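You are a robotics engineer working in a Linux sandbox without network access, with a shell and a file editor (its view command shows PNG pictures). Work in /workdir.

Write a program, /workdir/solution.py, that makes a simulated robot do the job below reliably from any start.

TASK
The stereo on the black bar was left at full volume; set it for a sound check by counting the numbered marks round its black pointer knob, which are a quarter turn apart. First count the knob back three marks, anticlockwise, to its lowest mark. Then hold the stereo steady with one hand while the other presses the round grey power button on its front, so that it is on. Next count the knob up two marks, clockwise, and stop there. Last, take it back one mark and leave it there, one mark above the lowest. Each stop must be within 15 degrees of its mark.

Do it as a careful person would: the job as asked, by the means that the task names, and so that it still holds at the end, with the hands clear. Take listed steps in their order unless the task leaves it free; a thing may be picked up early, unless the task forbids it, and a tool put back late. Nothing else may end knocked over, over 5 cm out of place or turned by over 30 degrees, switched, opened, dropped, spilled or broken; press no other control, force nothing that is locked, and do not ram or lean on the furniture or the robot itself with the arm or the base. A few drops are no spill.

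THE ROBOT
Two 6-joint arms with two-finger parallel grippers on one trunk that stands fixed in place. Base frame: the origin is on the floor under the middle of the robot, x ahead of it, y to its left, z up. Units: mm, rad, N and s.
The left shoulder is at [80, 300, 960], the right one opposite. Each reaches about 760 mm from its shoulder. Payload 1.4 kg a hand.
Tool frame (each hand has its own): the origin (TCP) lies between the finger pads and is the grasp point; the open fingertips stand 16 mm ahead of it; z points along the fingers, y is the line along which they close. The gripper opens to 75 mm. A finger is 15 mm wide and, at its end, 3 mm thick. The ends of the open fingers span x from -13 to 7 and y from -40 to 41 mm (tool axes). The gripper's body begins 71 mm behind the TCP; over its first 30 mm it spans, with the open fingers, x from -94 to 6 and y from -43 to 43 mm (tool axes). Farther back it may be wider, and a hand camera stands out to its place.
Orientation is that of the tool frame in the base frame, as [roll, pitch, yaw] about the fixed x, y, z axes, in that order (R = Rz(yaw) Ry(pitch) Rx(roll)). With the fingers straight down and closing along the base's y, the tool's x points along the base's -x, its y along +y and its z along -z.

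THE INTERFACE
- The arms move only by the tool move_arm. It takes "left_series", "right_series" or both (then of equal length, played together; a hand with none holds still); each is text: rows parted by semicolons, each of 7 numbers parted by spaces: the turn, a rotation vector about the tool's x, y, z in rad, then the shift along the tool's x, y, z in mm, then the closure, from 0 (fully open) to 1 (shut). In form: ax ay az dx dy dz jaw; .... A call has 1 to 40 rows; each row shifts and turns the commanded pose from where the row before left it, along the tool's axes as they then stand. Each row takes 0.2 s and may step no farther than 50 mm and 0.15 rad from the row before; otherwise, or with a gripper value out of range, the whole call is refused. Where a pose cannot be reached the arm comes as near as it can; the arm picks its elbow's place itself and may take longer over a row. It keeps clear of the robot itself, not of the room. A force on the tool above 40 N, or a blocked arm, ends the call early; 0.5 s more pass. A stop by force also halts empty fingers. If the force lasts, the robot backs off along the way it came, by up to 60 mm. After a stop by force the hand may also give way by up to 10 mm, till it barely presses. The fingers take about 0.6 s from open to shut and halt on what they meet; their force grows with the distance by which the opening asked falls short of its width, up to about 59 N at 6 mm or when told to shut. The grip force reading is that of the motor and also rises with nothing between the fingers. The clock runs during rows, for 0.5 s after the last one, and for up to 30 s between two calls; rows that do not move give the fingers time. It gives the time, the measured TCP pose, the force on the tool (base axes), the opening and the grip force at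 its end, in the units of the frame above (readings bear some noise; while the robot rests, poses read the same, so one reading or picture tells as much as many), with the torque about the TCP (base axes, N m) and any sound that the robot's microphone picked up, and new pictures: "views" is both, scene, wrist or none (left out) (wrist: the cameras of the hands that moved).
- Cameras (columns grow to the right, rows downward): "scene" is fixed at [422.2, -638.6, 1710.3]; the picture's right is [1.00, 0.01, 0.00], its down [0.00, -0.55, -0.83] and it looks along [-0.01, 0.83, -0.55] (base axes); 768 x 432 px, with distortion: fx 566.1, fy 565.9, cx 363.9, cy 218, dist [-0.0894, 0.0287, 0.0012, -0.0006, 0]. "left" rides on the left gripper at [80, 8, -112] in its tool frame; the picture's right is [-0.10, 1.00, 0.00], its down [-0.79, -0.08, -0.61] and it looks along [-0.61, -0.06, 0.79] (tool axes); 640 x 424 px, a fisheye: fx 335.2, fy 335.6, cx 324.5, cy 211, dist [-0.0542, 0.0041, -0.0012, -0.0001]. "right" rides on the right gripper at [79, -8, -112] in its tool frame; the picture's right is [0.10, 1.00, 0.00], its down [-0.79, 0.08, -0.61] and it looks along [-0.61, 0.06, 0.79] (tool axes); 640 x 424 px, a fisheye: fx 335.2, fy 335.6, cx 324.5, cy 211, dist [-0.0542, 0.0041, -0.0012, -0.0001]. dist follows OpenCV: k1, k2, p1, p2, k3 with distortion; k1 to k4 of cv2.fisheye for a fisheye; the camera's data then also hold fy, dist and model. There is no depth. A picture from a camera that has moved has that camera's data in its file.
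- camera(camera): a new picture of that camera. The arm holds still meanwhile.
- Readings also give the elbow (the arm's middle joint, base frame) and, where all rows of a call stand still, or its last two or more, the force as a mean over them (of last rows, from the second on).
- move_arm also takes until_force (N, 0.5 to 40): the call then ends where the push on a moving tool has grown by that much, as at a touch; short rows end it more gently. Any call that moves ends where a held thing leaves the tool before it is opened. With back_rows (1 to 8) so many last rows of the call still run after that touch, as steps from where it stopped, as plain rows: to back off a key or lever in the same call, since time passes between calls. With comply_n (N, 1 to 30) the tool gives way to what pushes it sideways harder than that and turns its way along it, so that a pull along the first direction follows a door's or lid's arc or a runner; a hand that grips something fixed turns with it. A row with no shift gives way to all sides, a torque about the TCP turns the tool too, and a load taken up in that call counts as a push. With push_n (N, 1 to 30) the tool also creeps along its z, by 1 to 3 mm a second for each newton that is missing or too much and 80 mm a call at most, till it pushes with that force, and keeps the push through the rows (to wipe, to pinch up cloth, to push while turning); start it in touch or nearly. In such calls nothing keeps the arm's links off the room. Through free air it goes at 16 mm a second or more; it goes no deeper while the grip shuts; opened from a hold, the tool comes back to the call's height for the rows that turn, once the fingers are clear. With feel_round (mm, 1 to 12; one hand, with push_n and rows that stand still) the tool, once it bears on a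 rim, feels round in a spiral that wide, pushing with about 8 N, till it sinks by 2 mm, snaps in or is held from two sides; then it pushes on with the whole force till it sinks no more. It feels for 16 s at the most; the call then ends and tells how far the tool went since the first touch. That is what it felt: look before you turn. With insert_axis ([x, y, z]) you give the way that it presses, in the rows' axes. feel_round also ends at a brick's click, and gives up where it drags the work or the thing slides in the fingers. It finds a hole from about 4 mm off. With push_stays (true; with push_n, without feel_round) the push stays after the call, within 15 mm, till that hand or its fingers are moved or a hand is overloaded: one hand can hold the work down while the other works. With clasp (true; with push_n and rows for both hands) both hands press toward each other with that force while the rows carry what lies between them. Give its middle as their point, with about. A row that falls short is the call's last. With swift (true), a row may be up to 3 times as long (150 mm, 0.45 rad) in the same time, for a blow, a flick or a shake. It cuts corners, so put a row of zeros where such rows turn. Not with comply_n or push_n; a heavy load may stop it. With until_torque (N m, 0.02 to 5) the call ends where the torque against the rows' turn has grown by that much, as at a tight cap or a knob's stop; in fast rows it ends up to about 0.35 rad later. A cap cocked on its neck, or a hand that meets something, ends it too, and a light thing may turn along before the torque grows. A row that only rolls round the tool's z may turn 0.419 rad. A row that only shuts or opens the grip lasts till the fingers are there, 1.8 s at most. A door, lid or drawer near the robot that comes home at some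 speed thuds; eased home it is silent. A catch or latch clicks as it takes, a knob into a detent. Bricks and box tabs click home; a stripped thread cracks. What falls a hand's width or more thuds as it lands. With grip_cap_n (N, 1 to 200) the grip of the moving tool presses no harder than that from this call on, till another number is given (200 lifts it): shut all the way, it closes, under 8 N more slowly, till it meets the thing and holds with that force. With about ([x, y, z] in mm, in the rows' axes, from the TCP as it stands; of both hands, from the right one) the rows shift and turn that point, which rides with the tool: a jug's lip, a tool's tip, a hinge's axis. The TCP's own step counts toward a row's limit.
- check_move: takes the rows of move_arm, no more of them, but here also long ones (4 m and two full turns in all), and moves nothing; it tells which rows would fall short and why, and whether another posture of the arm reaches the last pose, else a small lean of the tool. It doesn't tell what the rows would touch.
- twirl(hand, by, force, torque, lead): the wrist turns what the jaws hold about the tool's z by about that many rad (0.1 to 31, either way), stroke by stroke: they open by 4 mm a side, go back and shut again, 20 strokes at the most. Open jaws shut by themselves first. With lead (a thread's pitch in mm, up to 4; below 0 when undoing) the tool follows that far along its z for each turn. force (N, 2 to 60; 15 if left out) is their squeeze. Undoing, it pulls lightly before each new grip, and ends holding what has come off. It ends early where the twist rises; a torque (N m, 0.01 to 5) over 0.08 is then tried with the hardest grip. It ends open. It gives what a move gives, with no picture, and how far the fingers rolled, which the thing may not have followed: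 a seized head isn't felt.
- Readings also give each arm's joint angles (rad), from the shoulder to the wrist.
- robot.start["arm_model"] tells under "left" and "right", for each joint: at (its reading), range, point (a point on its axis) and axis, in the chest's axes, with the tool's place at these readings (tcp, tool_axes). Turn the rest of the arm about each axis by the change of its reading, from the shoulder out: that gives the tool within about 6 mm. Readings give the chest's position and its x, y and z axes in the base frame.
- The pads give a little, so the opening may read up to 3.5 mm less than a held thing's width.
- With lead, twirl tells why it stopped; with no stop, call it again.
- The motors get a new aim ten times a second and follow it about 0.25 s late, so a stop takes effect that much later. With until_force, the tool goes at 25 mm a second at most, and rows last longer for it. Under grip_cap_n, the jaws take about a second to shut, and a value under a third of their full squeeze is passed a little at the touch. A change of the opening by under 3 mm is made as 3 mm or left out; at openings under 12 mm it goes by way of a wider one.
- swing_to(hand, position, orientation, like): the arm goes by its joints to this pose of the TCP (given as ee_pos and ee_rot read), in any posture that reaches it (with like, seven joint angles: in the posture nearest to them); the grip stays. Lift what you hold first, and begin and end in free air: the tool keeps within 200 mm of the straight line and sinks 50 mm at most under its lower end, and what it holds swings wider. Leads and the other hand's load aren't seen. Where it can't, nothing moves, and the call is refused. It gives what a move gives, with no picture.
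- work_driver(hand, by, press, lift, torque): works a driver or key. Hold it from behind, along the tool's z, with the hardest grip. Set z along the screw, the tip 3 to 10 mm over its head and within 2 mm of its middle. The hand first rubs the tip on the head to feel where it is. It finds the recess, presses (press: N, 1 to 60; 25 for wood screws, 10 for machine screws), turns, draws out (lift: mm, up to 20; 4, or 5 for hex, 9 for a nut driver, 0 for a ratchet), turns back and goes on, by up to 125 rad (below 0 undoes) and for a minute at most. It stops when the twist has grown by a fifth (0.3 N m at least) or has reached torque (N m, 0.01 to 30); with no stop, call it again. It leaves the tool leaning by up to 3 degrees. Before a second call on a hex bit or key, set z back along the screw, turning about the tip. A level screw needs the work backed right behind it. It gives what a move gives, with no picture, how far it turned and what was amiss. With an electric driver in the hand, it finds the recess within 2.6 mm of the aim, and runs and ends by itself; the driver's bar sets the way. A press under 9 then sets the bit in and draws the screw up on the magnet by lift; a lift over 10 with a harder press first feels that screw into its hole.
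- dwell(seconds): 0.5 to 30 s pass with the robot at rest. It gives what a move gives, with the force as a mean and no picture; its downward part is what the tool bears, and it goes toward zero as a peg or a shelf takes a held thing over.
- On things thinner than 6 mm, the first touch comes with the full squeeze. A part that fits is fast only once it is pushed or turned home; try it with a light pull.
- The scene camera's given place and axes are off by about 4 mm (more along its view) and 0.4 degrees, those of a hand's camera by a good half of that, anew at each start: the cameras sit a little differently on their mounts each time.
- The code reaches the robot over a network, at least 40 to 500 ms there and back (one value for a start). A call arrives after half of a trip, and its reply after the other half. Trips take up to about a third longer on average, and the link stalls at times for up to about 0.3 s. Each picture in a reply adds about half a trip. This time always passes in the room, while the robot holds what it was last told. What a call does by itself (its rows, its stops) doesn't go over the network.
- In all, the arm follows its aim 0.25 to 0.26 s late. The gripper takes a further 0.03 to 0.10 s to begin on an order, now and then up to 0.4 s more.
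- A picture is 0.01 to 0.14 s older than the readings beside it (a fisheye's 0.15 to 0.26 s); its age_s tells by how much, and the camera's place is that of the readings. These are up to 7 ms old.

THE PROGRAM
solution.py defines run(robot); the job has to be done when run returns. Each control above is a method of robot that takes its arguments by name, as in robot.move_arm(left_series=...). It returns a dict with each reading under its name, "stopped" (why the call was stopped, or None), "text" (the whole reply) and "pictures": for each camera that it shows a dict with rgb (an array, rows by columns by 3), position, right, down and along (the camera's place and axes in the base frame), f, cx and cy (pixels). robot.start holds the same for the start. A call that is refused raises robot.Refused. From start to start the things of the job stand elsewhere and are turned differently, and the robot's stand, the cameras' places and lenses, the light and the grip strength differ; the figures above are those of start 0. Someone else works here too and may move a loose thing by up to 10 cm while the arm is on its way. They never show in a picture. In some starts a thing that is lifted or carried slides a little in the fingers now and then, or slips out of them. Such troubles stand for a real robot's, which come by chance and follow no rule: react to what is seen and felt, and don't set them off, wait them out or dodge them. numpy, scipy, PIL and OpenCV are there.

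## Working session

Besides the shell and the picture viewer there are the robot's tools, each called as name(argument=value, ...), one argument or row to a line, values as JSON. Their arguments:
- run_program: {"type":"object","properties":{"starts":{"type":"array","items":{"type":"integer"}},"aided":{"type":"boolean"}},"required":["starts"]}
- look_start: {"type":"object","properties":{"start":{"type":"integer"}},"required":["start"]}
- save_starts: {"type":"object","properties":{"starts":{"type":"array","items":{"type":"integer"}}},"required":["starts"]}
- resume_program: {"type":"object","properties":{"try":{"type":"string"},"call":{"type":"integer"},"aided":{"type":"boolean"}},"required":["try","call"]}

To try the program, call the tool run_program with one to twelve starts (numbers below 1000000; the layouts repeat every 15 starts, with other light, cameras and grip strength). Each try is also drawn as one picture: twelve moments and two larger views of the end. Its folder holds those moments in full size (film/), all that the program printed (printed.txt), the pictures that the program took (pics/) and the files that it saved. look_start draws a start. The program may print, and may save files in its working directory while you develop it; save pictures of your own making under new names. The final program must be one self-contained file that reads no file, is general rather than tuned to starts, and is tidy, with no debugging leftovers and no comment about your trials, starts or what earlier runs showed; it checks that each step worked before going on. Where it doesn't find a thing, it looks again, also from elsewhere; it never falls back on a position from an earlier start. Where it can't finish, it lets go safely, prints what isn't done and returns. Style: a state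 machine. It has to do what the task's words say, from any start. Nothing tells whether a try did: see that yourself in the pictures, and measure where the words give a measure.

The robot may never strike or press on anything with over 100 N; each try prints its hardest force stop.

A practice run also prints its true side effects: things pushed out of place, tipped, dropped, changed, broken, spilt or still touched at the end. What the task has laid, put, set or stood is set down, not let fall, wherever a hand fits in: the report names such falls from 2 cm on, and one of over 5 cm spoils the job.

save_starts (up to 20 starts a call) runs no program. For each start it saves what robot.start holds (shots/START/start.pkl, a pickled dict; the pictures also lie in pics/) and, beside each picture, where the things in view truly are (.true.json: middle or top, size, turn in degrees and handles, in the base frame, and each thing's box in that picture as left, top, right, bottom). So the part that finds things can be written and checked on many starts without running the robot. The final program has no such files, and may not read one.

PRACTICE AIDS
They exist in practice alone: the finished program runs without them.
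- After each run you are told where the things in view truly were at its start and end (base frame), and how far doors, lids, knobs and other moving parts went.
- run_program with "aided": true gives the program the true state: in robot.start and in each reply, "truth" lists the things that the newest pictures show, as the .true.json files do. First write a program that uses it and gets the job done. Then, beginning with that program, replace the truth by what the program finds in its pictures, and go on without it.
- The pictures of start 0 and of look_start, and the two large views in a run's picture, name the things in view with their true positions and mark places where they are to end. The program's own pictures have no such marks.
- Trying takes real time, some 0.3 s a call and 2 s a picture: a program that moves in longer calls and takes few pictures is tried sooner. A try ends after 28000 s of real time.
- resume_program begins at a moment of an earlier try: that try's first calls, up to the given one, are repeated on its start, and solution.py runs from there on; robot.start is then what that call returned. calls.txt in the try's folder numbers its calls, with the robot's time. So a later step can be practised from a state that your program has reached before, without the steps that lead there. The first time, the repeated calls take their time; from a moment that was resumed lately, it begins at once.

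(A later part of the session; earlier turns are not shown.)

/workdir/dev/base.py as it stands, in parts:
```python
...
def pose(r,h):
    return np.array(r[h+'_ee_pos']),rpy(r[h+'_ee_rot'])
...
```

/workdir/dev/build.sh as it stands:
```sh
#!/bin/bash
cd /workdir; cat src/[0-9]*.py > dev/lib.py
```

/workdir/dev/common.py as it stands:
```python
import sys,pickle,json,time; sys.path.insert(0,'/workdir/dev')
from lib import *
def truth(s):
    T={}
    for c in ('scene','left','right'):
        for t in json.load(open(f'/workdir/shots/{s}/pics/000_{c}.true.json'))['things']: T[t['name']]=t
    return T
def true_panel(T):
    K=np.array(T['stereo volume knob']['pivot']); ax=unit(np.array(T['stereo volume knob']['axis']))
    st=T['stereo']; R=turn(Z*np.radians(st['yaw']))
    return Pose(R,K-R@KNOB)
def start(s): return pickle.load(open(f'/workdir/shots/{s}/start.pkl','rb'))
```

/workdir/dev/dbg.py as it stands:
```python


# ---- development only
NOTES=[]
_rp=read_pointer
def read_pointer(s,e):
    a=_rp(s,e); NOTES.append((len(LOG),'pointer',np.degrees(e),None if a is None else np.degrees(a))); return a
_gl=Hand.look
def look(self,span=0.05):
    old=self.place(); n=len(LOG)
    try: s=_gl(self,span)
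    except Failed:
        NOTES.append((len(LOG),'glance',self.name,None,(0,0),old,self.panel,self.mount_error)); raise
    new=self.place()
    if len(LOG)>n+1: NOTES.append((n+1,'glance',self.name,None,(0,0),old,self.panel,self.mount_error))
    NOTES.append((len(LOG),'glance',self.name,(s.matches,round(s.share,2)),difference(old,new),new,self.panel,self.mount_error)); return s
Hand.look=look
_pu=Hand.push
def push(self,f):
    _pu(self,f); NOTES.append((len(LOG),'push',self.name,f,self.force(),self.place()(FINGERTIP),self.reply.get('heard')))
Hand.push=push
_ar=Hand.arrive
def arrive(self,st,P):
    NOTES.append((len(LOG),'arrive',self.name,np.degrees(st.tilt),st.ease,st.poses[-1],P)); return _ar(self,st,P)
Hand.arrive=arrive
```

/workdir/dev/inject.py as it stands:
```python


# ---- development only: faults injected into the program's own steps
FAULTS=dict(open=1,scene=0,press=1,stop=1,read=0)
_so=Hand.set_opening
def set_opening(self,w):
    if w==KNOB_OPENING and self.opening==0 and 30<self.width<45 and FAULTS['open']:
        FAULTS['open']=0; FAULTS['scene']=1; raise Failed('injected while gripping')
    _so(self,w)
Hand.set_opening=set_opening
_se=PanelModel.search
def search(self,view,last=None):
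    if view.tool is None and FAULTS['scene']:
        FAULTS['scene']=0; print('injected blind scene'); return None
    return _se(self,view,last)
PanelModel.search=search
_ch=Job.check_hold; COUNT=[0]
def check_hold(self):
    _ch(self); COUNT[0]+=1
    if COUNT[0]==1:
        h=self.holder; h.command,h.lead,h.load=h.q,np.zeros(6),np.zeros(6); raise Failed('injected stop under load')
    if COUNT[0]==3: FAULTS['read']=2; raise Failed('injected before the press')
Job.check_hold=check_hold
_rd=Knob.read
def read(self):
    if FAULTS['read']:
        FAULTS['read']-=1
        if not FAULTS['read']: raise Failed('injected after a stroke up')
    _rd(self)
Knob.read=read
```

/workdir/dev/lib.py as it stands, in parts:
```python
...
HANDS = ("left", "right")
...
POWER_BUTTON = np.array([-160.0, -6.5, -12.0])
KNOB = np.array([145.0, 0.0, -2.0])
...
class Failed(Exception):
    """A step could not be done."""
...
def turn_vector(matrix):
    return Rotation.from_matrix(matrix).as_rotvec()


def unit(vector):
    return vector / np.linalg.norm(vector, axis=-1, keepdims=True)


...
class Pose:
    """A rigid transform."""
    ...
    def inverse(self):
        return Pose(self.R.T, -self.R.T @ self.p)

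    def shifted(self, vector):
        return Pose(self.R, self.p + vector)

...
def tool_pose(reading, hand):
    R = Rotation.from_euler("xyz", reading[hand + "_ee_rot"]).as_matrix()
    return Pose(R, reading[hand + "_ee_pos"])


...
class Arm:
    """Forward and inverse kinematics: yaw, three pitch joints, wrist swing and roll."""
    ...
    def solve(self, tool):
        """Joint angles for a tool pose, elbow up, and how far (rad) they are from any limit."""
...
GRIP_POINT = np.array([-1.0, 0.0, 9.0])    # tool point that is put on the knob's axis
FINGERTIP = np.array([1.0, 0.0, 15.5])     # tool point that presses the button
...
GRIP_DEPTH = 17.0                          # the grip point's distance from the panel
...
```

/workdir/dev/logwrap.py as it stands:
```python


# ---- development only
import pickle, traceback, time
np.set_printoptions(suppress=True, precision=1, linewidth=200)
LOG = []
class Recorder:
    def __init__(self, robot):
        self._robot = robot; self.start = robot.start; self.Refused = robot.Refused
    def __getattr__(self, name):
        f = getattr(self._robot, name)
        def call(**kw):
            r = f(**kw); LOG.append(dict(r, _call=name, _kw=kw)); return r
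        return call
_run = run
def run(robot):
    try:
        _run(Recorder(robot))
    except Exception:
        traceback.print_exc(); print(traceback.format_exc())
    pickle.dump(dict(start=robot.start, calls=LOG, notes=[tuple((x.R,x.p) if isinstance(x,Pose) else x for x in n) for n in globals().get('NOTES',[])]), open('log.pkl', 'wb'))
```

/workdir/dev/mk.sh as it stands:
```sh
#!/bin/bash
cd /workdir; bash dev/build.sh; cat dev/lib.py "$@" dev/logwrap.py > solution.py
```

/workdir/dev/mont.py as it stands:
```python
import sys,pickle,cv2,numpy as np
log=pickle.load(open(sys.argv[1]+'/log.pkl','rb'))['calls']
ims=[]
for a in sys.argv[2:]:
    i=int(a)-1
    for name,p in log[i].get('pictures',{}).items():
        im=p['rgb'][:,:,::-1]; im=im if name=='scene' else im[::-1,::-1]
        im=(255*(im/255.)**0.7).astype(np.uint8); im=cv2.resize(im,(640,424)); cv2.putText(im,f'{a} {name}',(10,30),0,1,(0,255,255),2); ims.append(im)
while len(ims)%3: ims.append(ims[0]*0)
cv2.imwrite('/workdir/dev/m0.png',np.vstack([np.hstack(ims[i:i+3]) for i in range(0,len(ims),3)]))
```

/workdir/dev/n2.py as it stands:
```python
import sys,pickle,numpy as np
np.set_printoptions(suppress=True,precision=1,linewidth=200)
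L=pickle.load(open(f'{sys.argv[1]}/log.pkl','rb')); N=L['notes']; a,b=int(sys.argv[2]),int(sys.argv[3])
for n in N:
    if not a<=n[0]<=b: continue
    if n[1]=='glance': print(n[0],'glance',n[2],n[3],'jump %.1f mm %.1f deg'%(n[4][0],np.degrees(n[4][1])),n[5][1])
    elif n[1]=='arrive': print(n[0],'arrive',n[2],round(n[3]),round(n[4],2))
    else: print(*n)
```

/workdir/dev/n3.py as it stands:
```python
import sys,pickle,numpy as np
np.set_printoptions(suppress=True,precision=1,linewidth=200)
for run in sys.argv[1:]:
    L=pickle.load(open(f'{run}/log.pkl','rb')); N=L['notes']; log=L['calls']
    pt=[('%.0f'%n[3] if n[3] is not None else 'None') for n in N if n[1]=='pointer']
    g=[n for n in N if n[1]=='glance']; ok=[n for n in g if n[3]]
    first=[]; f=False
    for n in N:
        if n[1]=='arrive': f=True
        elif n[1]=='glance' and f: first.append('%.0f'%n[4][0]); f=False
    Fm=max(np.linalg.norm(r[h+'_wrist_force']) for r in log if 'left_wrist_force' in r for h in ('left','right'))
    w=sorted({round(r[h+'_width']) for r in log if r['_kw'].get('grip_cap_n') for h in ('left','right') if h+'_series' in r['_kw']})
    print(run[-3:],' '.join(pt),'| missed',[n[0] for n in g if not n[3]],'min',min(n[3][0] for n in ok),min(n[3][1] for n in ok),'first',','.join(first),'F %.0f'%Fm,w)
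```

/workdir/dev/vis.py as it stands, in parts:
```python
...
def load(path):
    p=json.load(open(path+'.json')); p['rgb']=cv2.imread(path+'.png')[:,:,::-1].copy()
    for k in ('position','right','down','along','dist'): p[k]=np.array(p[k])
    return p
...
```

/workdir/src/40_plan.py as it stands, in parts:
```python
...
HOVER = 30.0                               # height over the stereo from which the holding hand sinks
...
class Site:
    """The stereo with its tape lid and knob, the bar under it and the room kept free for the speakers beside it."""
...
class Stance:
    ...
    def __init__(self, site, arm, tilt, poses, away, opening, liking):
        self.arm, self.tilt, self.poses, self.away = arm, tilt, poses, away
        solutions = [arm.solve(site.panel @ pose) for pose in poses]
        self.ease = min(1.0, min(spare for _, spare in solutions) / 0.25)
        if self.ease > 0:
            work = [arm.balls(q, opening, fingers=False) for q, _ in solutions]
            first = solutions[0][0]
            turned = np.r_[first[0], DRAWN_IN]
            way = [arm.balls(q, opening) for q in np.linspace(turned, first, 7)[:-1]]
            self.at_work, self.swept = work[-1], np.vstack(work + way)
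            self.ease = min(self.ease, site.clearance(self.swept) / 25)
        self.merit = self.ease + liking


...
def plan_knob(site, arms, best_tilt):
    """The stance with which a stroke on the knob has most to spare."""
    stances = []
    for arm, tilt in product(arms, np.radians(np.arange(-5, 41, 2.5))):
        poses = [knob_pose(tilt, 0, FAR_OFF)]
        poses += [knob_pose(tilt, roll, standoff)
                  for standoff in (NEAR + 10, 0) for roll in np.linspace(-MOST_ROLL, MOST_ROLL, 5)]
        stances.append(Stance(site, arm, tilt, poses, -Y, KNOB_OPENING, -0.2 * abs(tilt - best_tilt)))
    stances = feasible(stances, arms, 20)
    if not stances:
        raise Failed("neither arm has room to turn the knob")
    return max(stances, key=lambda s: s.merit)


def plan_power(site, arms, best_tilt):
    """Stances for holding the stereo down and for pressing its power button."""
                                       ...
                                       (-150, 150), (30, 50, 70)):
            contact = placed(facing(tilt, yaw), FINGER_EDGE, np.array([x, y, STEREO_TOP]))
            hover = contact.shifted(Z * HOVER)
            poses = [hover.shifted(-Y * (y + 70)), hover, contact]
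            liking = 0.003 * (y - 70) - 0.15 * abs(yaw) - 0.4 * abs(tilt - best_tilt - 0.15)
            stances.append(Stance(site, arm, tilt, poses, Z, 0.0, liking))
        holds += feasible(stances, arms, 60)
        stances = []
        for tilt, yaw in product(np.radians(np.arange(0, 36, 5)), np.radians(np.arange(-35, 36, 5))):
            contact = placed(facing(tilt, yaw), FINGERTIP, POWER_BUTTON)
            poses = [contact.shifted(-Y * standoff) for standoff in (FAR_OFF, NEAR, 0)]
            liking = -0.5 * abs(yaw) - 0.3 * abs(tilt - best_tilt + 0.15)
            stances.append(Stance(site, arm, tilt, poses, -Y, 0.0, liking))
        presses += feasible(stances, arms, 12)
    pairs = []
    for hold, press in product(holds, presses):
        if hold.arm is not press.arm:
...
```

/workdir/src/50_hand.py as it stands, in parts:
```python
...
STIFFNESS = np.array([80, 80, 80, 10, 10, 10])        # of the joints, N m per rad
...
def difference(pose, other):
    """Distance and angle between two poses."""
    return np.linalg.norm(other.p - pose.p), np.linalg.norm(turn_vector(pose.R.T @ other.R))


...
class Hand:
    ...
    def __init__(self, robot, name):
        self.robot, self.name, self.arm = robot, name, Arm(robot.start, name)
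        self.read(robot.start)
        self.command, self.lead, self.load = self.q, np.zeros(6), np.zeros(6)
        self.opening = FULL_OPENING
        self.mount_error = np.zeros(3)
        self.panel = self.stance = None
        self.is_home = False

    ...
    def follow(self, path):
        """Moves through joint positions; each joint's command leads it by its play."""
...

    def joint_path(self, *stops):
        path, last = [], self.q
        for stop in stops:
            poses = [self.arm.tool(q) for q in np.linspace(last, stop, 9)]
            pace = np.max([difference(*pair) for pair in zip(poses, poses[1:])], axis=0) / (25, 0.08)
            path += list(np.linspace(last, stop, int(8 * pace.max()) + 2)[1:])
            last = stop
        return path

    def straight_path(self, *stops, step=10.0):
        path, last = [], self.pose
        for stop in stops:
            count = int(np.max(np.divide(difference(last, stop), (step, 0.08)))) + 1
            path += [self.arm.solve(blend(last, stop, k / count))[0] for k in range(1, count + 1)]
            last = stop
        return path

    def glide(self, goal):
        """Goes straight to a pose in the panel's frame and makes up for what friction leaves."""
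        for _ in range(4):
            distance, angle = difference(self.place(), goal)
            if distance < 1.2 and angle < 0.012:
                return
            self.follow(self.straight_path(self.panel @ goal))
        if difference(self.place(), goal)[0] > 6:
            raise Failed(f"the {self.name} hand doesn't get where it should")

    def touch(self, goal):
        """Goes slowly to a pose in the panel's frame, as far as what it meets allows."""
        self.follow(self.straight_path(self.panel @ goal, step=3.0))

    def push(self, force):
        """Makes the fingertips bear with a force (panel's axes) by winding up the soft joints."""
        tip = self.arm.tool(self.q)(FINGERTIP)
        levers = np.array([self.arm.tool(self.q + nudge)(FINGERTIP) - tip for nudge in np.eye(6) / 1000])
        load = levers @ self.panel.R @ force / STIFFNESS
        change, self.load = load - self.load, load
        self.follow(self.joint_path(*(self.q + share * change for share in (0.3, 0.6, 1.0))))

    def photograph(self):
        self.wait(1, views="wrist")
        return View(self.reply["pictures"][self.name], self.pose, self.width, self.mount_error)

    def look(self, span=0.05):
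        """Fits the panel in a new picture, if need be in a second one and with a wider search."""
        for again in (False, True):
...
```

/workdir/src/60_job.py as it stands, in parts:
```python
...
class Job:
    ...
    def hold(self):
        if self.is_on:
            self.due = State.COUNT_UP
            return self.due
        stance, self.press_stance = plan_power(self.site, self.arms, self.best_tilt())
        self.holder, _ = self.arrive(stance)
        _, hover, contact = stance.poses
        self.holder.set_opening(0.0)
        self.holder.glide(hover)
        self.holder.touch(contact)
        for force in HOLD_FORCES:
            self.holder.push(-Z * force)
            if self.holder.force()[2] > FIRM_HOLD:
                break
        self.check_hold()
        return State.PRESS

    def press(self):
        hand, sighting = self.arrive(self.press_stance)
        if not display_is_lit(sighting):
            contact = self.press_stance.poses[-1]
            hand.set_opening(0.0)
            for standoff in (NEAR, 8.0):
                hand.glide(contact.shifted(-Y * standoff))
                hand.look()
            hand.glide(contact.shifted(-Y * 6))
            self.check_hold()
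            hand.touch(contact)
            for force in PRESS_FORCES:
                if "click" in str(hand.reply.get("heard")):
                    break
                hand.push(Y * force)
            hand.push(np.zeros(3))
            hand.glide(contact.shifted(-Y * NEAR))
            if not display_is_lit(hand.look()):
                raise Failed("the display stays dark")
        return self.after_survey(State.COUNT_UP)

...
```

run_program(
  starts=[131,135,138],
)

```text
start 131: the program ran to its end; ended at 521 s after 298 calls; force stops 0; side effects: none; picture: runs/014_start131/film.png
truly, at the start (base frame, mm): stereo volume knob middle [491.0, -260.0, 1095.0], turned to 270.0 degrees (shut 0.0, open 270.0); stereo middle [691.0, -261.0, 1097.0], turned -137.0 degrees; stereo power button middle [716.0, -54.0, 1085.0], slid to -0.0 (shut 0.0, open 3.0); stereo rewind button middle [585.0, -177.0, 1070.0], slid to -0.0 (shut 0.0, open 3.0); stereo play button middle [628.0, -136.0, 1070.0], slid to -0.0 (shut 0.0, open 3.0)
truly, at the end (base frame, mm): stereo volume knob middle [491.0, -260.0, 1095.0], turned to 89.4 degrees (shut 0.0, open 270.0); stereo middle [691.0, -261.0, 1097.0], turned -137.0 degrees; stereo power button middle [716.0, -54.0, 1085.0], slid to -0.0 (shut 0.0, open 3.0); stereo rewind button middle [584.0, -177.0, 1070.0], slid to -0.0 (shut 0.0, open 3.0); stereo play button middle [628.0, -136.0, 1070.0], slid to -0.0 (shut 0.0, open 3.0); stereo tape lid middle [653.0, -220.0, 1167.0], turned to -0.0 degrees (shut 0.0, open 100.0)
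truly, parts that move: stereo volume knob turns from 0 (shut) to 270 (open) degrees: 270 at the start, 1.8 to 270 on the way, 89.4 at the end; stereo power button slides from 0 (shut) to 3 (open) mm: -0 at the start, -0 to 1.7 on the way, -0 at the end; stereo rewind button slides from 0 (shut) to 3 (open) mm: -0 at the start, -0 to -0 on the way, -0 at the end; stereo play button slides from 0 (shut) to 3 (open) mm: -0 at the start, -0 to -0 on the way, -0 at the end; stereo tape lid turns from 0 (shut) to 100 (open) degrees: -0 at the start, -0 to -0 on the way, -0 at the end
Trouble while counting the knob back to its lowest mark: injected while gripping.
injected blind scene
Trouble while holding the stereo steady: injected stop under load.
Trouble while finding the stereo: the right hand doesn't get where it should.
Trouble while switching the stereo on: injected before the press.
Trouble while switching the stereo on: the left hand doesn't get where it should.
Trouble while counting the knob up two marks: injected after a stroke up.
Not done: counting the knob up two marks; taking the knob back one mark; checking the result with the hands clear.

start 135: the program ran to its end; ended at 283 s after 138 calls; force stops 0; side effects: stereo is still touched; picture: runs/014_start135/film.png
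truly, at the start (base frame, mm): stereo volume knob middle [637.0, 9.0, 1095.0], turned to 270.0 degrees (shut 0.0, open 270.0); stereo middle [627.0, 209.0, 1097.0], turned -44.0 degrees; stereo power button middle [419.0, 222.0, 1085.0], slid to -0.0 (shut 0.0, open 3.0); stereo play button middle [506.0, 139.0, 1070.0], slid to -0.0 (shut 0.0, open 3.0); loudspeaker middle [262.0, 544.0, 1135.0], turned -45.0 degrees; stereo rewind button middle [549.0, 98.0, 1070.0], slid to -0.0 (shut 0.0, open 3.0); stereo cord middle [346.0, 622.0, 1042.0]; stereo tape lid middle [589.0, 168.0, 1167.0], turned to -0.0 degrees (shut 0.0, open 100.0); speaker lead middle [508.0, 573.0, 1039.0]; round speaker middle [255.0, 537.0, 1305.0], turned 5.0 degrees
truly, at the end (base frame, mm): stereo volume knob middle [637.0, 9.0, 1095.0], turned to 2.2 degrees (shut 0.0, open 270.0); stereo middle [627.0, 209.0, 1097.0], turned -44.0 degrees; stereo power button middle [419.0, 222.0, 1085.0], slid to -0.0 (shut 0.0, open 3.0); stereo play button middle [506.0, 139.0, 1070.0], slid to -0.0 (shut 0.0, open 3.0); stereo tape lid middle [589.0, 168.0, 1167.0], turned to -0.0 degrees (shut 0.0, open 100.0); stereo rewind button middle [549.0, 98.0, 1070.0], slid to -0.0 (shut 0.0, open 3.0); loudspeaker middle [262.0, 544.0, 1135.0], turned -45.0 degrees; round speaker middle [255.0, 537.0, 1305.0], turned 5.0 degrees; speaker lead middle [508.0, 573.0, 1039.0]; stereo cord middle [346.0, 622.0, 1042.0]
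truly, parts that move: stereo volume knob turns from 0 (shut) to 270 (open) degrees: 270 at the start, 2.1 to 270 on the way, 2.2 at the end; stereo power button slides from 0 (shut) to 3 (open) mm: -0 at the start, -0 to -0 on the way, -0 at the end; stereo play button slides from 0 (shut) to 3 (open) mm: -0 at the start, -0 to -0 on the way, -0 at the end; stereo rewind button slides from 0 (shut) to 3 (open) mm: -0 at the start, -0 to -0 on the way, -0 at the end; stereo tape lid turns from 0 (shut) to 100 (open) degrees: -0 at the start, -0 to -0 on the way, -0 at the end
Trouble while counting the knob back to its lowest mark: injected while gripping.
injected blind scene
Trouble while holding the stereo steady: the left hand's camera doesn't find the stereo's front.
Trouble while holding the stereo steady: injected stop under load.
Trouble while finding the stereo: the left hand doesn't get where it should.
Trouble while finding the stereo: the left hand doesn't get where it should.
Trouble while finding the stereo: the left hand doesn't get where it should.
The left hand is not clear: row 8 steps farther than a row can; nothing moved.
Not done: holding the stereo steady; switching the stereo on; counting the knob up two marks; taking the knob back one mark; checking the result with the hands clear.

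start 138: the program ran to its end; ended at 476 s after 287 calls; force stops 0; side effects: none; picture: runs/014_start138/film.png
truly, at the start (base frame, mm): stereo volume knob middle [624.0, -262.0, 1095.0], turned to 270.0 degrees (shut 0.0, open 270.0); stereo middle [754.0, -110.0, 1097.0], turned -87.0 degrees; stereo power button middle [612.0, 43.0, 1085.0], slid to -0.0 (shut 0.0, open 3.0); stereo rewind button middle [621.0, -137.0, 1070.0], slid to -0.0 (shut 0.0, open 3.0); stereo play button middle [618.0, -77.0, 1070.0], slid to -0.0 (shut 0.0, open 3.0); loudspeaker middle [720.0, 450.0, 1135.0], turned -90.0 degrees
truly, at the end (base frame, mm): stereo volume knob middle [624.0, -262.0, 1095.0], turned to 89.5 degrees (shut 0.0, open 270.0); stereo middle [754.0, -110.0, 1097.0], turned -87.0 degrees; stereo power button middle [612.0, 43.0, 1085.0], slid to -0.0 (shut 0.0, open 3.0); stereo rewind button middle [621.0, -137.0, 1070.0], slid to -0.0 (shut 0.0, open 3.0)
truly, parts that move: stereo volume knob turns from 0 (shut) to 270 (open) degrees: 270 at the start, 2.4 to 270 on the way, 89.5 at the end; stereo power button slides from 0 (shut) to 3 (open) mm: -0 at the start, -0 to 1.9 on the way, -0 at the end; stereo rewind button slides from 0 (shut) to 3 (open) mm: -0 at the start, -0 to -0 on the way, -0 at the end; stereo play button slides from 0 (shut) to 3 (open) mm: -0 at the start, -0 to -0 on the way, -0 at the end; stereo tape lid turns from 0 (shut) to 100 (open) degrees: -0 at the start, -0 to -0 on the way, -0 at the end
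Trouble while counting the knob back to its lowest mark: injected while gripping.
injected blind scene
Trouble while holding the stereo steady: injected stop under load.
Trouble while finding the stereo: the right hand doesn't get where it should.
Trouble while switching the stereo on: injected before the press.
Trouble while counting the knob up two marks: injected after a stroke up.
Done.
```

```bash
cd /workdir/dev; cat > t37.py <<'EOF'
from common import *
np.set_printoptions(suppress=True,precision=2,linewidth=200)
for run in sys.argv[1:]:
    L=pickle.load(open(f'{run}/log.pkl','rb')); log=L['calls']; arms={h:Arm(L['start'],h) for h in HANDS}; out=[]
    for n in L['notes']:
        if n[1]=='arrive':
            if out: print('  ',cur,'least spare %.2f at call %d'%min(out)[:2],min(out)[2])
            out=[]; cur=f'{run[-3:]} {n[0]} {n[2]} tilt {n[3]:.0f} ease {n[4]:.2f} to {Pose(*n[5]).p.round()}'; goal=Pose(*n[5])
        if n[1]=='glance' and n[3]:
            q,sp=arms[n[2]].solve(Pose(*n[6])@goal); out.append((sp,n[0],q))
    if out: print('  ',cur,'least spare %.2f at call %d'%min(out)[:2],min(out)[2])
EOF
python t37.py ../runs/014_start131 ../runs/012_start1{01,11} ../runs/013_start11{3,4}; python n2.py ../runs/014_start135 60 80; python -c "
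from common import *
print(Arm(start(0),'left').limits.round(2).tolist())"
```

```text
   131 5 left tilt 5 ease 1.00 to [145. -26.  -2.] least spare 0.33 at call 7 [ 1.03  0.83  0.97 -0.19  1.86 -0.91]
   131 36 left tilt 0 ease 1.00 to [144. -26.  -3.] least spare 0.47 at call 38 [ 1.01  0.78  1.12 -0.34  1.77 -0.92]
   131 85 right tilt 15 ease 1.00 to [154.  57.  65.] least spare 0.55 at call 89 [0.21 0.02 1.58 0.28 2.34 0.19]
   131 108 right tilt 25 ease 1.00 to [153.  59.  67.] least spare 0.62 at call 110 [0.17 0.16 1.26 0.67 2.26 0.3 ]
   131 121 left tilt 0 ease 0.45 to [-156.  -21.  -11.] least spare 0.18 at call 123 [ 0.48  0.96  0.77 -0.17  1.5  -0.04]
   131 157 right tilt 15 ease 1.00 to [154.  57.  65.] least spare 0.55 at call 159 [0.21 0.02 1.58 0.29 2.34 0.2 ]
   131 171 left tilt 0 ease 0.45 to [-156.  -21.  -11.] least spare 0.18 at call 177 [ 0.48  0.96  0.77 -0.18  1.5  -0.04]
   131 204 right tilt 25 ease 1.00 to [153.  59.  67.] least spare 0.62 at call 209 [0.17 0.16 1.26 0.67 2.26 0.3 ]
   131 217 left tilt 0 ease 0.43 to [-156.  -21.  -11.] least spare 0.19 at call 219 [ 0.48  0.96  0.78 -0.19  1.5  -0.04]
   131 264 left tilt 5 ease 1.00 to [145. -26.  -2.] least spare 0.38 at call 266 [ 1.03  0.8   1.03 -0.23  1.86 -0.91]
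   101 5 left tilt 7 ease 1.00 to [145. -26.  -2.] least spare 0.26 at call 7 [ 1.04  0.86  0.88 -0.1   1.9  -0.89]
   101 75 right tilt 25 ease 1.00 to [153.  59.  67.] least spare 0.60 at call 77 [0.16 0.16 1.25 0.67 2.25 0.31]
   101 89 left tilt 0 ease 0.77 to [-156.  -21.  -11.] least spare 0.19 at call 96 [ 0.48  0.95  0.79 -0.18  1.5  -0.04]
   101 130 left tilt 7 ease 1.00 to [145. -26.  -2.] least spare 0.32 at call 132 [ 1.05  0.82  0.96 -0.14  1.91 -0.89]
   111 5 left tilt 25 ease 1.00 to [147. -26.  -0.] least spare 0.61 at call 31 [ 0.87  0.55  1.25  0.1   1.9  -0.81]
   111 72 right tilt 25 ease 1.00 to [158.  62.  67.] least spare 0.57 at call 82 [0.32 0.21 1.22 0.58 1.96 0.29]
   111 89 left tilt 0 ease 0.72 to [-152.  -20.  -11.] least spare 0.12 at call 94 [ 0.31  1.02  0.68 -0.09  1.52  0.02]
   111 133 left tilt 25 ease 1.00 to [147. -26.  -0.] least spare 0.60 at call 172 [ 0.88  0.55  1.24  0.1   1.9  -0.81]
   113 5 left tilt 25 ease 1.00 to [147. -26.  -0.] least spare 0.62 at call 7 [ 0.9   0.52  1.26  0.08  1.9  -0.79]
   113 75 right tilt 25 ease 1.00 to [158.  62.  67.] least spare 0.56 at call 82 [0.28 0.25 1.21 0.62 1.92 0.19]
   113 88 left tilt 0 ease 1.00 to [-153.  -21.  -11.] least spare 0.24 at call 90 [ 0.29  0.92  0.85 -0.21  1.39  0.02]
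   113 131 left tilt 25 ease 1.00 to [147. -26.  -0.] least spare 0.63 at call 133 [ 0.89  0.52  1.27  0.06  1.89 -0.79]
   114 5 right tilt 0 ease 1.00 to [144. -26.  -3.] least spare 0.28 at call 7 [ 0.36  0.91  0.91 -0.22  1.13  0.92]
   114 67 left tilt 35 ease 1.00 to [-156.   64.   69.] least spare 0.53 at call 69 [-0.04  0.14  1.18  0.87  1.57 -0.03]
   114 80 right tilt 10 ease 1.00 to [-160.  -22.   -8.] least spare 0.35 at call 85 [1.   0.74 0.99 0.04 1.77 0.08]
   114 117 right tilt 0 ease 1.00 to [144. -26.  -3.] least spare 0.29 at call 191 [ 0.37  0.9   0.92 -0.23  1.14  0.92]
60 glance right (92, 0.88) jump 0.9 mm 0.2 deg [145.9 -36.5  -4.9]
63 glance right (91, 0.89) jump 2.8 mm 0.2 deg [147.2 -26.9  -1.4]
66 glance right (72, 1.0) jump 0.4 mm 0.3 deg [144.5 -25.4  -2.2]
70 glance right (89, 0.9) jump 5.8 mm 0.4 deg [139.9 -42.7  -4.3]
70 pointer -45.0 -44.77732653819741
72 glance right (96, 0.91) jump 0.9 mm 0.3 deg [145.6 -48.4   4.6]
76 glance right (89, 0.85) jump 1.5 mm 0.3 deg [147.1 -36.4  -3.1]
[[-2.58, 3.02], [-1.54, 2.06], [0.03, 3.05], [-1.54, 1.54], [0.03, 3.11], [-2.06, 2.06]]
```

```bash
cd /workdir/dev; cat > t38.py <<'EOF'
from common import *
np.set_printoptions(suppress=True,precision=1,linewidth=200)
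run,h,a,b=sys.argv[1],sys.argv[2],int(sys.argv[3]),int(sys.argv[4])
L=pickle.load(open(f'{run}/log.pkl','rb')); log=L['calls']; arm=Arm(L['start'],h); P=None
for i,r in enumerate(log[:b],1):
    for n in L['notes']:
        if n[0]==i and n[1]=='glance' and n[2]==h: P=Pose(*n[6])
    if i>=a and P and h+'_series' in r['_kw']:
        T=tool_pose(r,h); print(i,r['_kw'][h+'_series'].count(';')+1,'rows',P.inverse()(T(FINGERTIP)),'F',r[h+'_wrist_force']@P.R,'q',np.degrees(arm.solve(T)[0]),r.get('heard') or '','pic' if r.get('pictures') else '')
EOF
python t38.py ../runs/014_start131 left 172 192
```

```text
172 31 rows [-160.5  -62.4  -11.9] F [ 3.4 -6.9 -0.6] q [ 25.5  38.4  71.6 -19.6  84.2   0.2]  
173 1 rows [-159.9  -63.1  -11.4] F [ 2.8 -6.1 -0.3] q [ 25.4  38.4  71.5 -19.4  84.    0.3]  pic
174 1 rows [-161.2  -65.7  -18.9] F [-2.3  6.6  0.1] q [ 25.4  38.1  75.  -23.9  83.9  -2.4]  
175 1 rows [-159.3  -65.6  -13.5] F [-1.2  3.8 -2.5] q [ 25.5  37.7  74.8 -23.7  84.   -2.3]  
176 1 rows [-160.7  -66.4  -11.7] F [ 1.1 -0.1 -1.2] q [ 25.2  37.6  74.8 -23.7  83.2  -2.3]  
177 1 rows [-157.7  -66.   -12.3] F [-1.3  2.2 -0.6] q [ 25.2  37.6  74.8 -23.7  83.2  -2.3]  pic
178 2 rows [-157.4  -66.5  -11.3] F [-1.5  2.  -0.5] q [ 25.2  37.5  74.8 -23.6  83.   -2.6]  
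179 5 rows [-159.9  -28.2    0.1] F [  4.3 -12.5  -3. ] q [ 26.7  47.1  57.1 -16.7  85.2  -2.3]  
180 2 rows [-159.9  -26.2  -10.4] F [ 0.2 -2.5  0.7] q [ 26.7  48.   56.4 -15.6  85.2  -2.4]  
181 1 rows [-160.   -26.4  -10.7] F [-3.6  7.1  2. ] q [ 26.7  48.   56.6 -15.9  85.2  -2.5]  
182 1 rows [-160.2  -26.8  -18. ] F [ 1.5 -6.2 -0.8] q [ 26.7  48.1  57.5 -16.4  85.3  -2.4]  
183 1 rows [-163.6  -26.9  -16.8] F [-0.2 -0.5  0.3] q [ 26.7  48.   57.6 -16.4  85.2  -2.4]  pic
184 2 rows [-160.7  -15.5   -9. ] F [ 1.7 -7.8 -1.4] q [ 27.6  51.   51.2 -13.8  86.5  -2.4]  
185 1 rows [-160.6  -14.   -15. ] F [  4.1 -11.5  -1.9] q [ 27.5  51.6  51.  -13.7  86.1  -2.4]  
186 1 rows [-159.7  -13.9  -12.1] F [-1.5  2.5  0.5] q [ 27.5  51.6  50.6 -13.4  85.8  -2.3]  
187 1 rows [-159.2  -13.4  -13.3] F [-1.6  3.4  1.5] q [ 27.5  51.6  50.6 -13.4  85.8  -2.3]  pic
188 1 rows [-158.6  -13.   -11.8] F [  3.2 -10.4  -1.6] q [ 27.6  51.6  50.3 -13.2  86.   -2.2]  
189 1 rows [-161.2  -11.3   -8.3] F [  3.4 -11.2  -0.6] q [ 27.5  52.3  48.9 -13.3  86.3  -2.3]  
190 1 rows [-159.7  -12.   -16.8] F [-4.7 13.9  2.2] q [ 27.4  52.2  50.1 -13.3  85.7  -2.3]  
191 1 rows [-159.7  -12.1  -18.9] F [ 3.2 -8.  -2.5] q [ 27.6  52.2  50.2 -13.2  86.2  -2.2]  
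192 3 rows [-158.9  -41.9  -19.4] F [-2.9 11.5 -0.1] q [ 26.7  43.4  66.2 -20.6  85.5  -2.3]  
```

```bash
cd /workdir && cp -r src src_v2 && python - <<'EOF'
p='src/50_hand.py'; s=open(p).read()
s=s.replace('''                self.command, self.lead, self.load = self.q, np.zeros(6), np.zeros(6)
                raise''','''                self.feel_command()
                raise''')
s=s.replace('''    def joint_path(self''','''    def levers(self):
        """For each joint, how it shifts and turns the tool (base axes) per rad."""
        tool = self.arm.tool(self.q)
        moved = [self.arm.tool(self.q + nudge) for nudge in np.eye(6) / 1000]
        return 1000 * np.array([np.r_[pose.p - tool.p, turn_vector(pose.R @ tool.R.T)] for pose in moved])

    def wind_up(self, force, torque=np.zeros(3)):
        """By how much the soft joints must be led for the tool to exert a force and a torque."""
        return self.levers() @ np.r_[np.divide(force, 1000), torque] / STIFFNESS

    def feel_command(self):
        """After a stop, reckons the commanded pose from what the tool bears."""
        self.load = -self.wind_up(self.reply[self.name + "_wrist_force"], self.reply[self.name + "_moment"])
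        self.command, self.lead = self.q + self.load, np.zeros(6)

    def joint_path(self''',1)
a=s.index("    def glide(self"); b=s.index("    def photograph(self")
s=s[:a]+'''    def glide(self, goal):
        """Goes straight to a pose in the panel's frame; the wrist, with its small play, trims the rest."""
        for _ in range(4):
            distance, angle = difference(self.place(), goal)
            if distance < 7 and angle < 0.05 and abs(self.place().p[1] - goal.p[1]) < 2.5:
                break
            self.follow(self.straight_path(self.panel @ goal))
        if difference(self.place(), goal)[0] > 15:
            raise Failed(f"the {self.name} hand doesn't get where it should")
        for _ in range(3):
            place, wrist = self.place(), self.levers()[3:]
            miss = np.r_[(goal.p - place.p)[::2], turn_vector(goal.R @ place.R.T)[1]]
            if np.all(np.abs(miss) < (0.9, 0.9, 0.015)):
                break
            effect = np.column_stack([wrist[:, :3] @ self.panel.R[:, ::2], wrist[:, 3:] @ self.panel.R[:, 1]])
            self.follow([self.q + np.r_[0, 0, 0, np.clip(np.linalg.solve(effect.T, miss), -0.05, 0.05)]])

    def creep(self, shift):
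        """Moves slowly along the panel's axes, as far as what the hand meets allows."""
        self.follow(self.straight_path(self.pose.shifted(self.panel.R @ shift), step=3.0))

    def push(self, force):
        """Makes the hand bear on what it touches with a force given along the panel's axes."""
        load = self.wind_up(self.panel.R @ force)
        change, self.load = load - self.load, load
        self.follow(self.joint_path(*(self.q + share * change for share in (0.3, 0.6, 1.0))))

'''+s[b:]
open(p,'w').write(s)

p='src/60_job.py'; s=open(p).read()
s=s.replace('''        _, hover, contact = stance.poses
        self.holder.set_opening(0.0)
        self.holder.glide(hover)
        self.holder.touch(contact)
''','''        self.holder.set_opening(0.0)
        self.holder.glide(stance.poses[1])
        self.holder.creep(-Z * HOVER)
''')
s=s.replace('''            hand.glide(contact.shifted(-Y * 6))
            self.check_hold()
            hand.touch(contact)
''','''            hand.glide(contact.shifted(-Y * 8.0))
            self.check_hold()
            hand.creep(Y * (contact.p - hand.place().p))
''')
open(p,'w').write(s)

p='src/40_plan.py'; s=open(p).read()
s=s.replace("for _, spare in solutions) / 0.25)","for _, spare in solutions) / 0.3)")
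s=s.replace("np.arange(-5, 41, 2.5)","np.arange(-15, 41, 2.5)").replace("np.arange(0, 36, 5)), np.radians(np.arange(-35","np.arange(-20, 36, 5)), np.radians(np.arange(-35")
open(p,'w').write(s)

p='dev/inject.py'; s=open(p).read()
s=s.replace("h.command,h.lead,h.load=h.q,np.zeros(6),np.zeros(6);","h.feel_command();")
open(p,'w').write(s)
EOF
bash dev/build.sh; cd dev; cat > t39.py <<'EOF'
from common import *
from multiprocessing import Pool
E=pickle.load(open('edges.pkl','rb'))
def f(s):
    d=start(s); P=true_panel(truth(s)); arms=[Arm(d,h) for h in HANDS]; site=Site(P,E[s])
    k=plan_knob(site,arms,0.45); h,p=plan_power(site,arms,0.45); z=p.poses[-1].R[:,2]
    out=f"{s} {k.arm.hand[0]} {k.ease:.2f} t{np.degrees(k.tilt):.0f} | {h.arm.hand[0]} {h.ease:.2f} t{np.degrees(h.tilt):.0f} | {p.ease:.2f} t{np.degrees(p.tilt):.0f} yaw {np.degrees(np.arctan2(-z[0],z[1])):.0f} | shifted 30:"
    worst=[1,1,1]; bad=0
    for v in (X,-X,Y,-Y,Z,-Z,unit(X+Y),unit(X-Y)):
        site=Site(P.shifted(30*v),E[s])
        try: worst=np.minimum(worst,[plan_knob(site,arms,0.45).ease]+[x.ease for x in plan_power(site,arms,0.45)])
        except Failed: bad+=1
    return out+f" {np.round(worst,2)} infeasible {bad}"
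with Pool(2) as P: print('\n'.join(P.map(f,range(15))))
EOF
python t39.py
```

```text
0 r 1.00 t15 | l 1.00 t35 | 1.00 t10 yaw -0 | shifted 30: [1. 1. 1.] infeasible 0
1 r 1.00 t20 | r 0.97 t0 | 1.00 t15 yaw -0 | shifted 30: [1.   0.35 1.  ] infeasible 0
2 r 1.00 t25 | r 1.00 t15 | 1.00 t15 yaw -0 | shifted 30: [1.   0.98 1.  ] infeasible 0
3 r 1.00 t25 | r 1.00 t10 | 1.00 t15 yaw -0 | shifted 30: [1. 1. 1.] infeasible 0
4 r 1.00 t25 | r 1.00 t5 | 1.00 t15 yaw -0 | shifted 30: [1.   0.99 1.  ] infeasible 0
5 r 1.00 t25 | r 1.00 t15 | 1.00 t15 yaw -0 | shifted 30: [1. 1. 1.] infeasible 0
6 l 1.00 t22 | r 1.00 t25 | 1.00 t-15 yaw 15 | shifted 30: [1.   1.   0.58] infeasible 0
7 r 0.93 t10 | r 1.00 t25 | 1.00 t25 yaw -0 | shifted 30: [0.8 1.  1. ] infeasible 0
8 l 1.00 t22 | r 1.00 t25 | 1.00 t-15 yaw 15 | shifted 30: [1.   1.   0.55] infeasible 0
9 r 1.00 t0 | l 1.00 t35 | 1.00 t10 yaw -0 | shifted 30: [1. 1. 1.] infeasible 0
10 r 1.00 t25 | r 1.00 t25 | 1.00 t15 yaw -0 | shifted 30: [1. 1. 1.] infeasible 0
11 l 1.00 t7 | r 1.00 t25 | 1.00 t-15 yaw 5 | shifted 30: [1.   0.97 0.43] infeasible 0
12 r 0.94 t28 | r 1.00 t25 | 1.00 t30 yaw -0 | shifted 30: [0.82 1.   1.  ] infeasible 0
13 r 1.00 t25 | r 1.00 t25 | 1.00 t15 yaw -0 | shifted 30: [1. 1. 1.] infeasible 0
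14 r 1.00 t25 | r 1.00 t25 | 1.00 t20 yaw -0 | shifted 30: [1.   1.   0.98] infeasible 0
```

```bash
cd /workdir; bash dev/mk.sh dev/dbg.py dev/inject.py; rm -f runs/012*/log.pkl runs/014*/log.pkl; echo ok
```

```text
ok
```

run_program(
  starts=[146,150,141],
)

```text
start 146: the program ran to its end; ended at 584 s after 298 calls; force stops 0; side effects: none; picture: runs/015_start146/film.png
truly, at the start (base frame, mm): stereo volume knob middle [491.0, -260.0, 1095.0], turned to 270.0 degrees (shut 0.0, open 270.0); stereo middle [691.0, -261.0, 1097.0], turned -137.0 degrees; stereo power button middle [716.0, -54.0, 1085.0], slid to -0.0 (shut 0.0, open 3.0); stereo rewind button middle [585.0, -177.0, 1070.0], slid to -0.0 (shut 0.0, open 3.0); stereo play button middle [628.0, -136.0, 1070.0], slid to -0.0 (shut 0.0, open 3.0)
truly, at the end (base frame, mm): stereo volume knob middle [491.0, -260.0, 1095.0], turned to 90.1 degrees (shut 0.0, open 270.0); stereo middle [691.0, -261.0, 1097.0], turned -137.0 degrees; stereo power button middle [716.0, -54.0, 1085.0], slid to -0.0 (shut 0.0, open 3.0); stereo rewind button middle [584.0, -177.0, 1070.0], slid to -0.0 (shut 0.0, open 3.0); stereo play button middle [628.0, -136.0, 1070.0], slid to -0.0 (shut 0.0, open 3.0); stereo tape lid middle [653.0, -220.0, 1167.0], turned to -0.0 degrees (shut 0.0, open 100.0)
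truly, parts that move: stereo volume knob turns from 0 (shut) to 270 (open) degrees: 270 at the start, 2 to 270 on the way, 90.1 at the end; stereo power button slides from 0 (shut) to 3 (open) mm: -0 at the start, -0 to 1.6 on the way, -0 at the end; stereo rewind button slides from 0 (shut) to 3 (open) mm: -0 at the start, -0 to -0 on the way, -0 at the end; stereo play button slides from 0 (shut) to 3 (open) mm: -0 at the start, -0 to -0 on the way, -0 at the end; stereo tape lid turns from 0 (shut) to 100 (open) degrees: -0 at the start, -0 to -0 on the way, -0 at the end
Trouble while counting the knob back to its lowest mark: injected while gripping.
injected blind scene
Trouble while holding the stereo steady: injected stop under load.
Trouble while switching the stereo on: injected before the press.
Trouble while counting the knob up two marks: injected after a stroke up.
Done.

start 150: the program ran to its end; ended at 589 s after 303 calls; force stops 0; side effects: none; picture: runs/015_start150/film.png
truly, at the start (base frame, mm): stereo volume knob middle [637.0, 9.0, 1095.0], turned to 270.0 degrees (shut 0.0, open 270.0); stereo middle [627.0, 209.0, 1097.0], turned -44.0 degrees; stereo power button middle [419.0, 222.0, 1085.0], slid to -0.0 (shut 0.0, open 3.0); stereo play button middle [506.0, 139.0, 1070.0], slid to -0.0 (shut 0.0, open 3.0); loudspeaker middle [262.0, 544.0, 1135.0], turned -45.0 degrees; stereo rewind button middle [549.0, 98.0, 1070.0], slid to -0.0 (shut 0.0, open 3.0); stereo cord middle [346.0, 622.0, 1042.0]; stereo tape lid middle [589.0, 168.0, 1167.0], turned to -0.0 degrees (shut 0.0, open 100.0); speaker lead middle [508.0, 573.0, 1039.0]; round speaker middle [255.0, 537.0, 1305.0], turned 5.0 degrees
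truly, at the end (base frame, mm): stereo volume knob middle [637.0, 9.0, 1095.0], turned to 91.3 degrees (shut 0.0, open 270.0); stereo middle [627.0, 209.0, 1097.0], turned -44.0 degrees; stereo power button middle [419.0, 222.0, 1085.0], slid to -0.0 (shut 0.0, open 3.0); loudspeaker middle [262.0, 544.0, 1135.0], turned -45.0 degrees; round speaker middle [255.0, 537.0, 1305.0], turned 5.0 degrees; stereo play button middle [506.0, 139.0, 1070.0], slid to -0.0 (shut 0.0, open 3.0); stereo cord middle [346.0, 622.0, 1042.0]; stereo rewind button middle [549.0, 98.0, 1070.0], slid to -0.0 (shut 0.0, open 3.0); stereo tape lid middle [589.0, 168.0, 1167.0], turned to -0.0 degrees (shut 0.0, open 100.0); speaker lead middle [508.0, 573.0, 1039.0]
truly, parts that move: stereo volume knob turns from 0 (shut) to 270 (open) degrees: 270 at the start, 2.1 to 270 on the way, 91.3 at the end; stereo power button slides from 0 (shut) to 3 (open) mm: -0 at the start, -0 to 1.5 on the way, -0 at the end; stereo play button slides from 0 (shut) to 3 (open) mm: -0 at the start, -0 to -0 on the way, -0 at the end; stereo rewind button slides from 0 (shut) to 3 (open) mm: -0 at the start, -0 to -0 on the way, -0 at the end; stereo tape lid turns from 0 (shut) to 100 (open) degrees: -0 at the start, -0 to -0 on the way, -0 at the end
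Trouble while counting the knob back to its lowest mark: injected while gripping.
injected blind scene
Trouble while holding the stereo steady: the left hand's camera doesn't find the stereo's front.
Trouble while holding the stereo steady: injected stop under load.
Trouble while switching the stereo on: injected before the press.
Trouble while counting the knob up two marks: injected after a stroke up.
Done.

start 141: the program ran to its end; ended at 556 s after 291 calls; force stops 0; side effects: none; picture: runs/015_start141/film.png
truly, at the start (base frame, mm): stereo volume knob middle [523.0, -126.0, 1095.0], turned to 270.0 degrees (shut 0.0, open 270.0); stereo middle [722.0, -142.0, 1097.0], turned -141.0 degrees; stereo power button middle [763.0, 62.0, 1085.0], slid to -0.0 (shut 0.0, open 3.0); loudspeaker middle [424.0, -636.0, 1152.0], turned -135.0 degrees; speaker lead middle [597.0, -552.0, 1039.0]; stereo rewind button middle [623.0, -50.0, 1070.0], slid to -0.0 (shut 0.0, open 3.0); taped carton middle [389.0, -601.0, 750.0], turned -45.0 degrees
truly, at the end (base frame, mm): stereo volume knob middle [523.0, -126.0, 1095.0], turned to 90.7 degrees (shut 0.0, open 270.0); stereo middle [722.0, -142.0, 1097.0], turned -141.0 degrees; stereo power button middle [763.0, 62.0, 1085.0], slid to -0.0 (shut 0.0, open 3.0); loudspeaker middle [424.0, -636.0, 1152.0], turned -135.0 degrees
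truly, parts that move: stereo volume knob turns from 0 (shut) to 270 (open) degrees: 270 at the start, 3 to 270 on the way, 90.7 at the end; stereo power button slides from 0 (shut) to 3 (open) mm: -0 at the start, -0 to 1.6 on the way, -0 at the end; stereo rewind button slides from 0 (shut) to 3 (open) mm: -0 at the start, -0 to -0 on the way, -0 at the end; stereo play button slides from 0 (shut) to 3 (open) mm: -0 at the start, -0 to -0 on the way, -0 at the end; stereo tape lid turns from 0 (shut) to 100 (open) degrees: -0 at the start, -0 to -0 on the way, -0 at the end
Trouble while counting the knob back to its lowest mark: injected while gripping.
injected blind scene
Trouble while holding the stereo steady: injected stop under load.
Trouble while switching the stereo on: injected before the press.
Trouble while counting the knob up two marks: injected after a stroke up.
Done.
```

```bash
cd /workdir/dev; python n3.py ../runs/015_start1* | cut -c1-200; cat > n4.py <<'EOF'
import sys,pickle,numpy as np
sys.path.insert(0,'/workdir/dev'); from lib import *
np.set_printoptions(suppress=True,precision=1,linewidth=200)
for run in sys.argv[1:]:
    L=pickle.load(open(f'{run}/log.pkl','rb')); N=L['notes']; log=L['calls']; e=[]; pr=''; hold=''
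    for n in N:
        if n[1]=='glance' and n[3] and log[n[0]-2]['_kw'].get('grip_cap_n') and 5<log[n[0]-1][n[2]+'_width']<43:
            e.append(Pose(*n[5])(GRIP_POINT)-(KNOB-Y*GRIP_DEPTH))
        if n[1]=='push' and n[3][1]>0: pr=f'press {n[3][1]:.0f} N {n[6]} at {n[5]-POWER_BUTTON}'
        if n[1]=='push' and not n[3].any() and n[5][2]<20 and not pr: pr=f'press at touch {n[5]-POWER_BUTTON}'
        if n[1]=='push' and n[3][2]<0: hold=f'hold {-n[3][2]:.0f}->{n[4][2]:.0f} N'
    print(run[-3:],'grip off',np.abs(e).max(0),hold,pr)
EOF
python n4.py ../runs/013_start1* ../runs/015_start1*; python - <<'EOF'
import pickle,subprocess
L=pickle.load(open('../runs/015_start150/log.pkl','rb'))
N=L['notes']; miss=[n[0] for n in N if n[1]=='glance' and not n[3]][0]
nxt=[n[0] for n in N if n[1]=='glance' and n[3] and n[0]>miss][0]
L=pickle.load(open('../runs/015_start146/log.pkl','rb'))
print(miss,nxt,[n[0] for n in L['notes'] if n[1]=='push' and n[3][1]>0])
subprocess.run(['python','mont.py','../runs/015_start150',str(miss),str(nxt)])
import cv2; im=cv2.imread('m0.png'); cv2.imwrite('m0.png',im[:,:1280])
EOF
```

```text
141 135 46 -45 -131 -132 -46 44 44 -45 | missed [] min 61 0.83 first 4,16,16,15,14,15,14,6,6 F 17 [0, 8, 40, 62]
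146 136 47 -45 -133 -133 -46 45 44 -45 | missed [] min 57 0.76 first 8,29,6,7,4,7,4,8,8 F 15 [0, 8, 40, 62]
150 136 46 -44 -132 -133 -46 44 44 -43 | missed [89] min 73 0.7 first 17,20,12,13,13,20,13,20,19,18 F 15 [0, 8, 40, 62, 63]
113 grip off [2.3 0.5 2. ] hold 15->12 N press 6 N click at [2.2 4.1 2.6]
114 grip off [1.9 1.  1.8] hold 12->12 N press 4 N click at [1.6 0.7 0.1]
117 grip off [1.9 1.5 3.2] hold 15->13 N press 2 N click at [-0.6 -1.7 -1.2]
123 grip off [1.6 1.2 2.4] hold 15->14 N press 2 N click at [-1.8 -0.1 -3.9]
124 grip off [1.3 1.4 1.5] hold 12->13 N press 2 N click at [0.3 0.4 1.4]
125 grip off [1.5 1.  1.3] hold 12->10 N press 4 N click at [-1.9 -1.3 -0.5]
141 grip off [0.6 3.1 0.5] hold 12->14 N press 4 N click at [1.9 0.1 0.9]
146 grip off [0.9 1.1 0.6] hold 12->12 N press 2 N click at [-0.5  0.1  0.4]
150 grip off [1.1 3.  0.7] hold 15->12 N press 6 N click at [-0.2  0.9  2.1]
89 97 [184]
```

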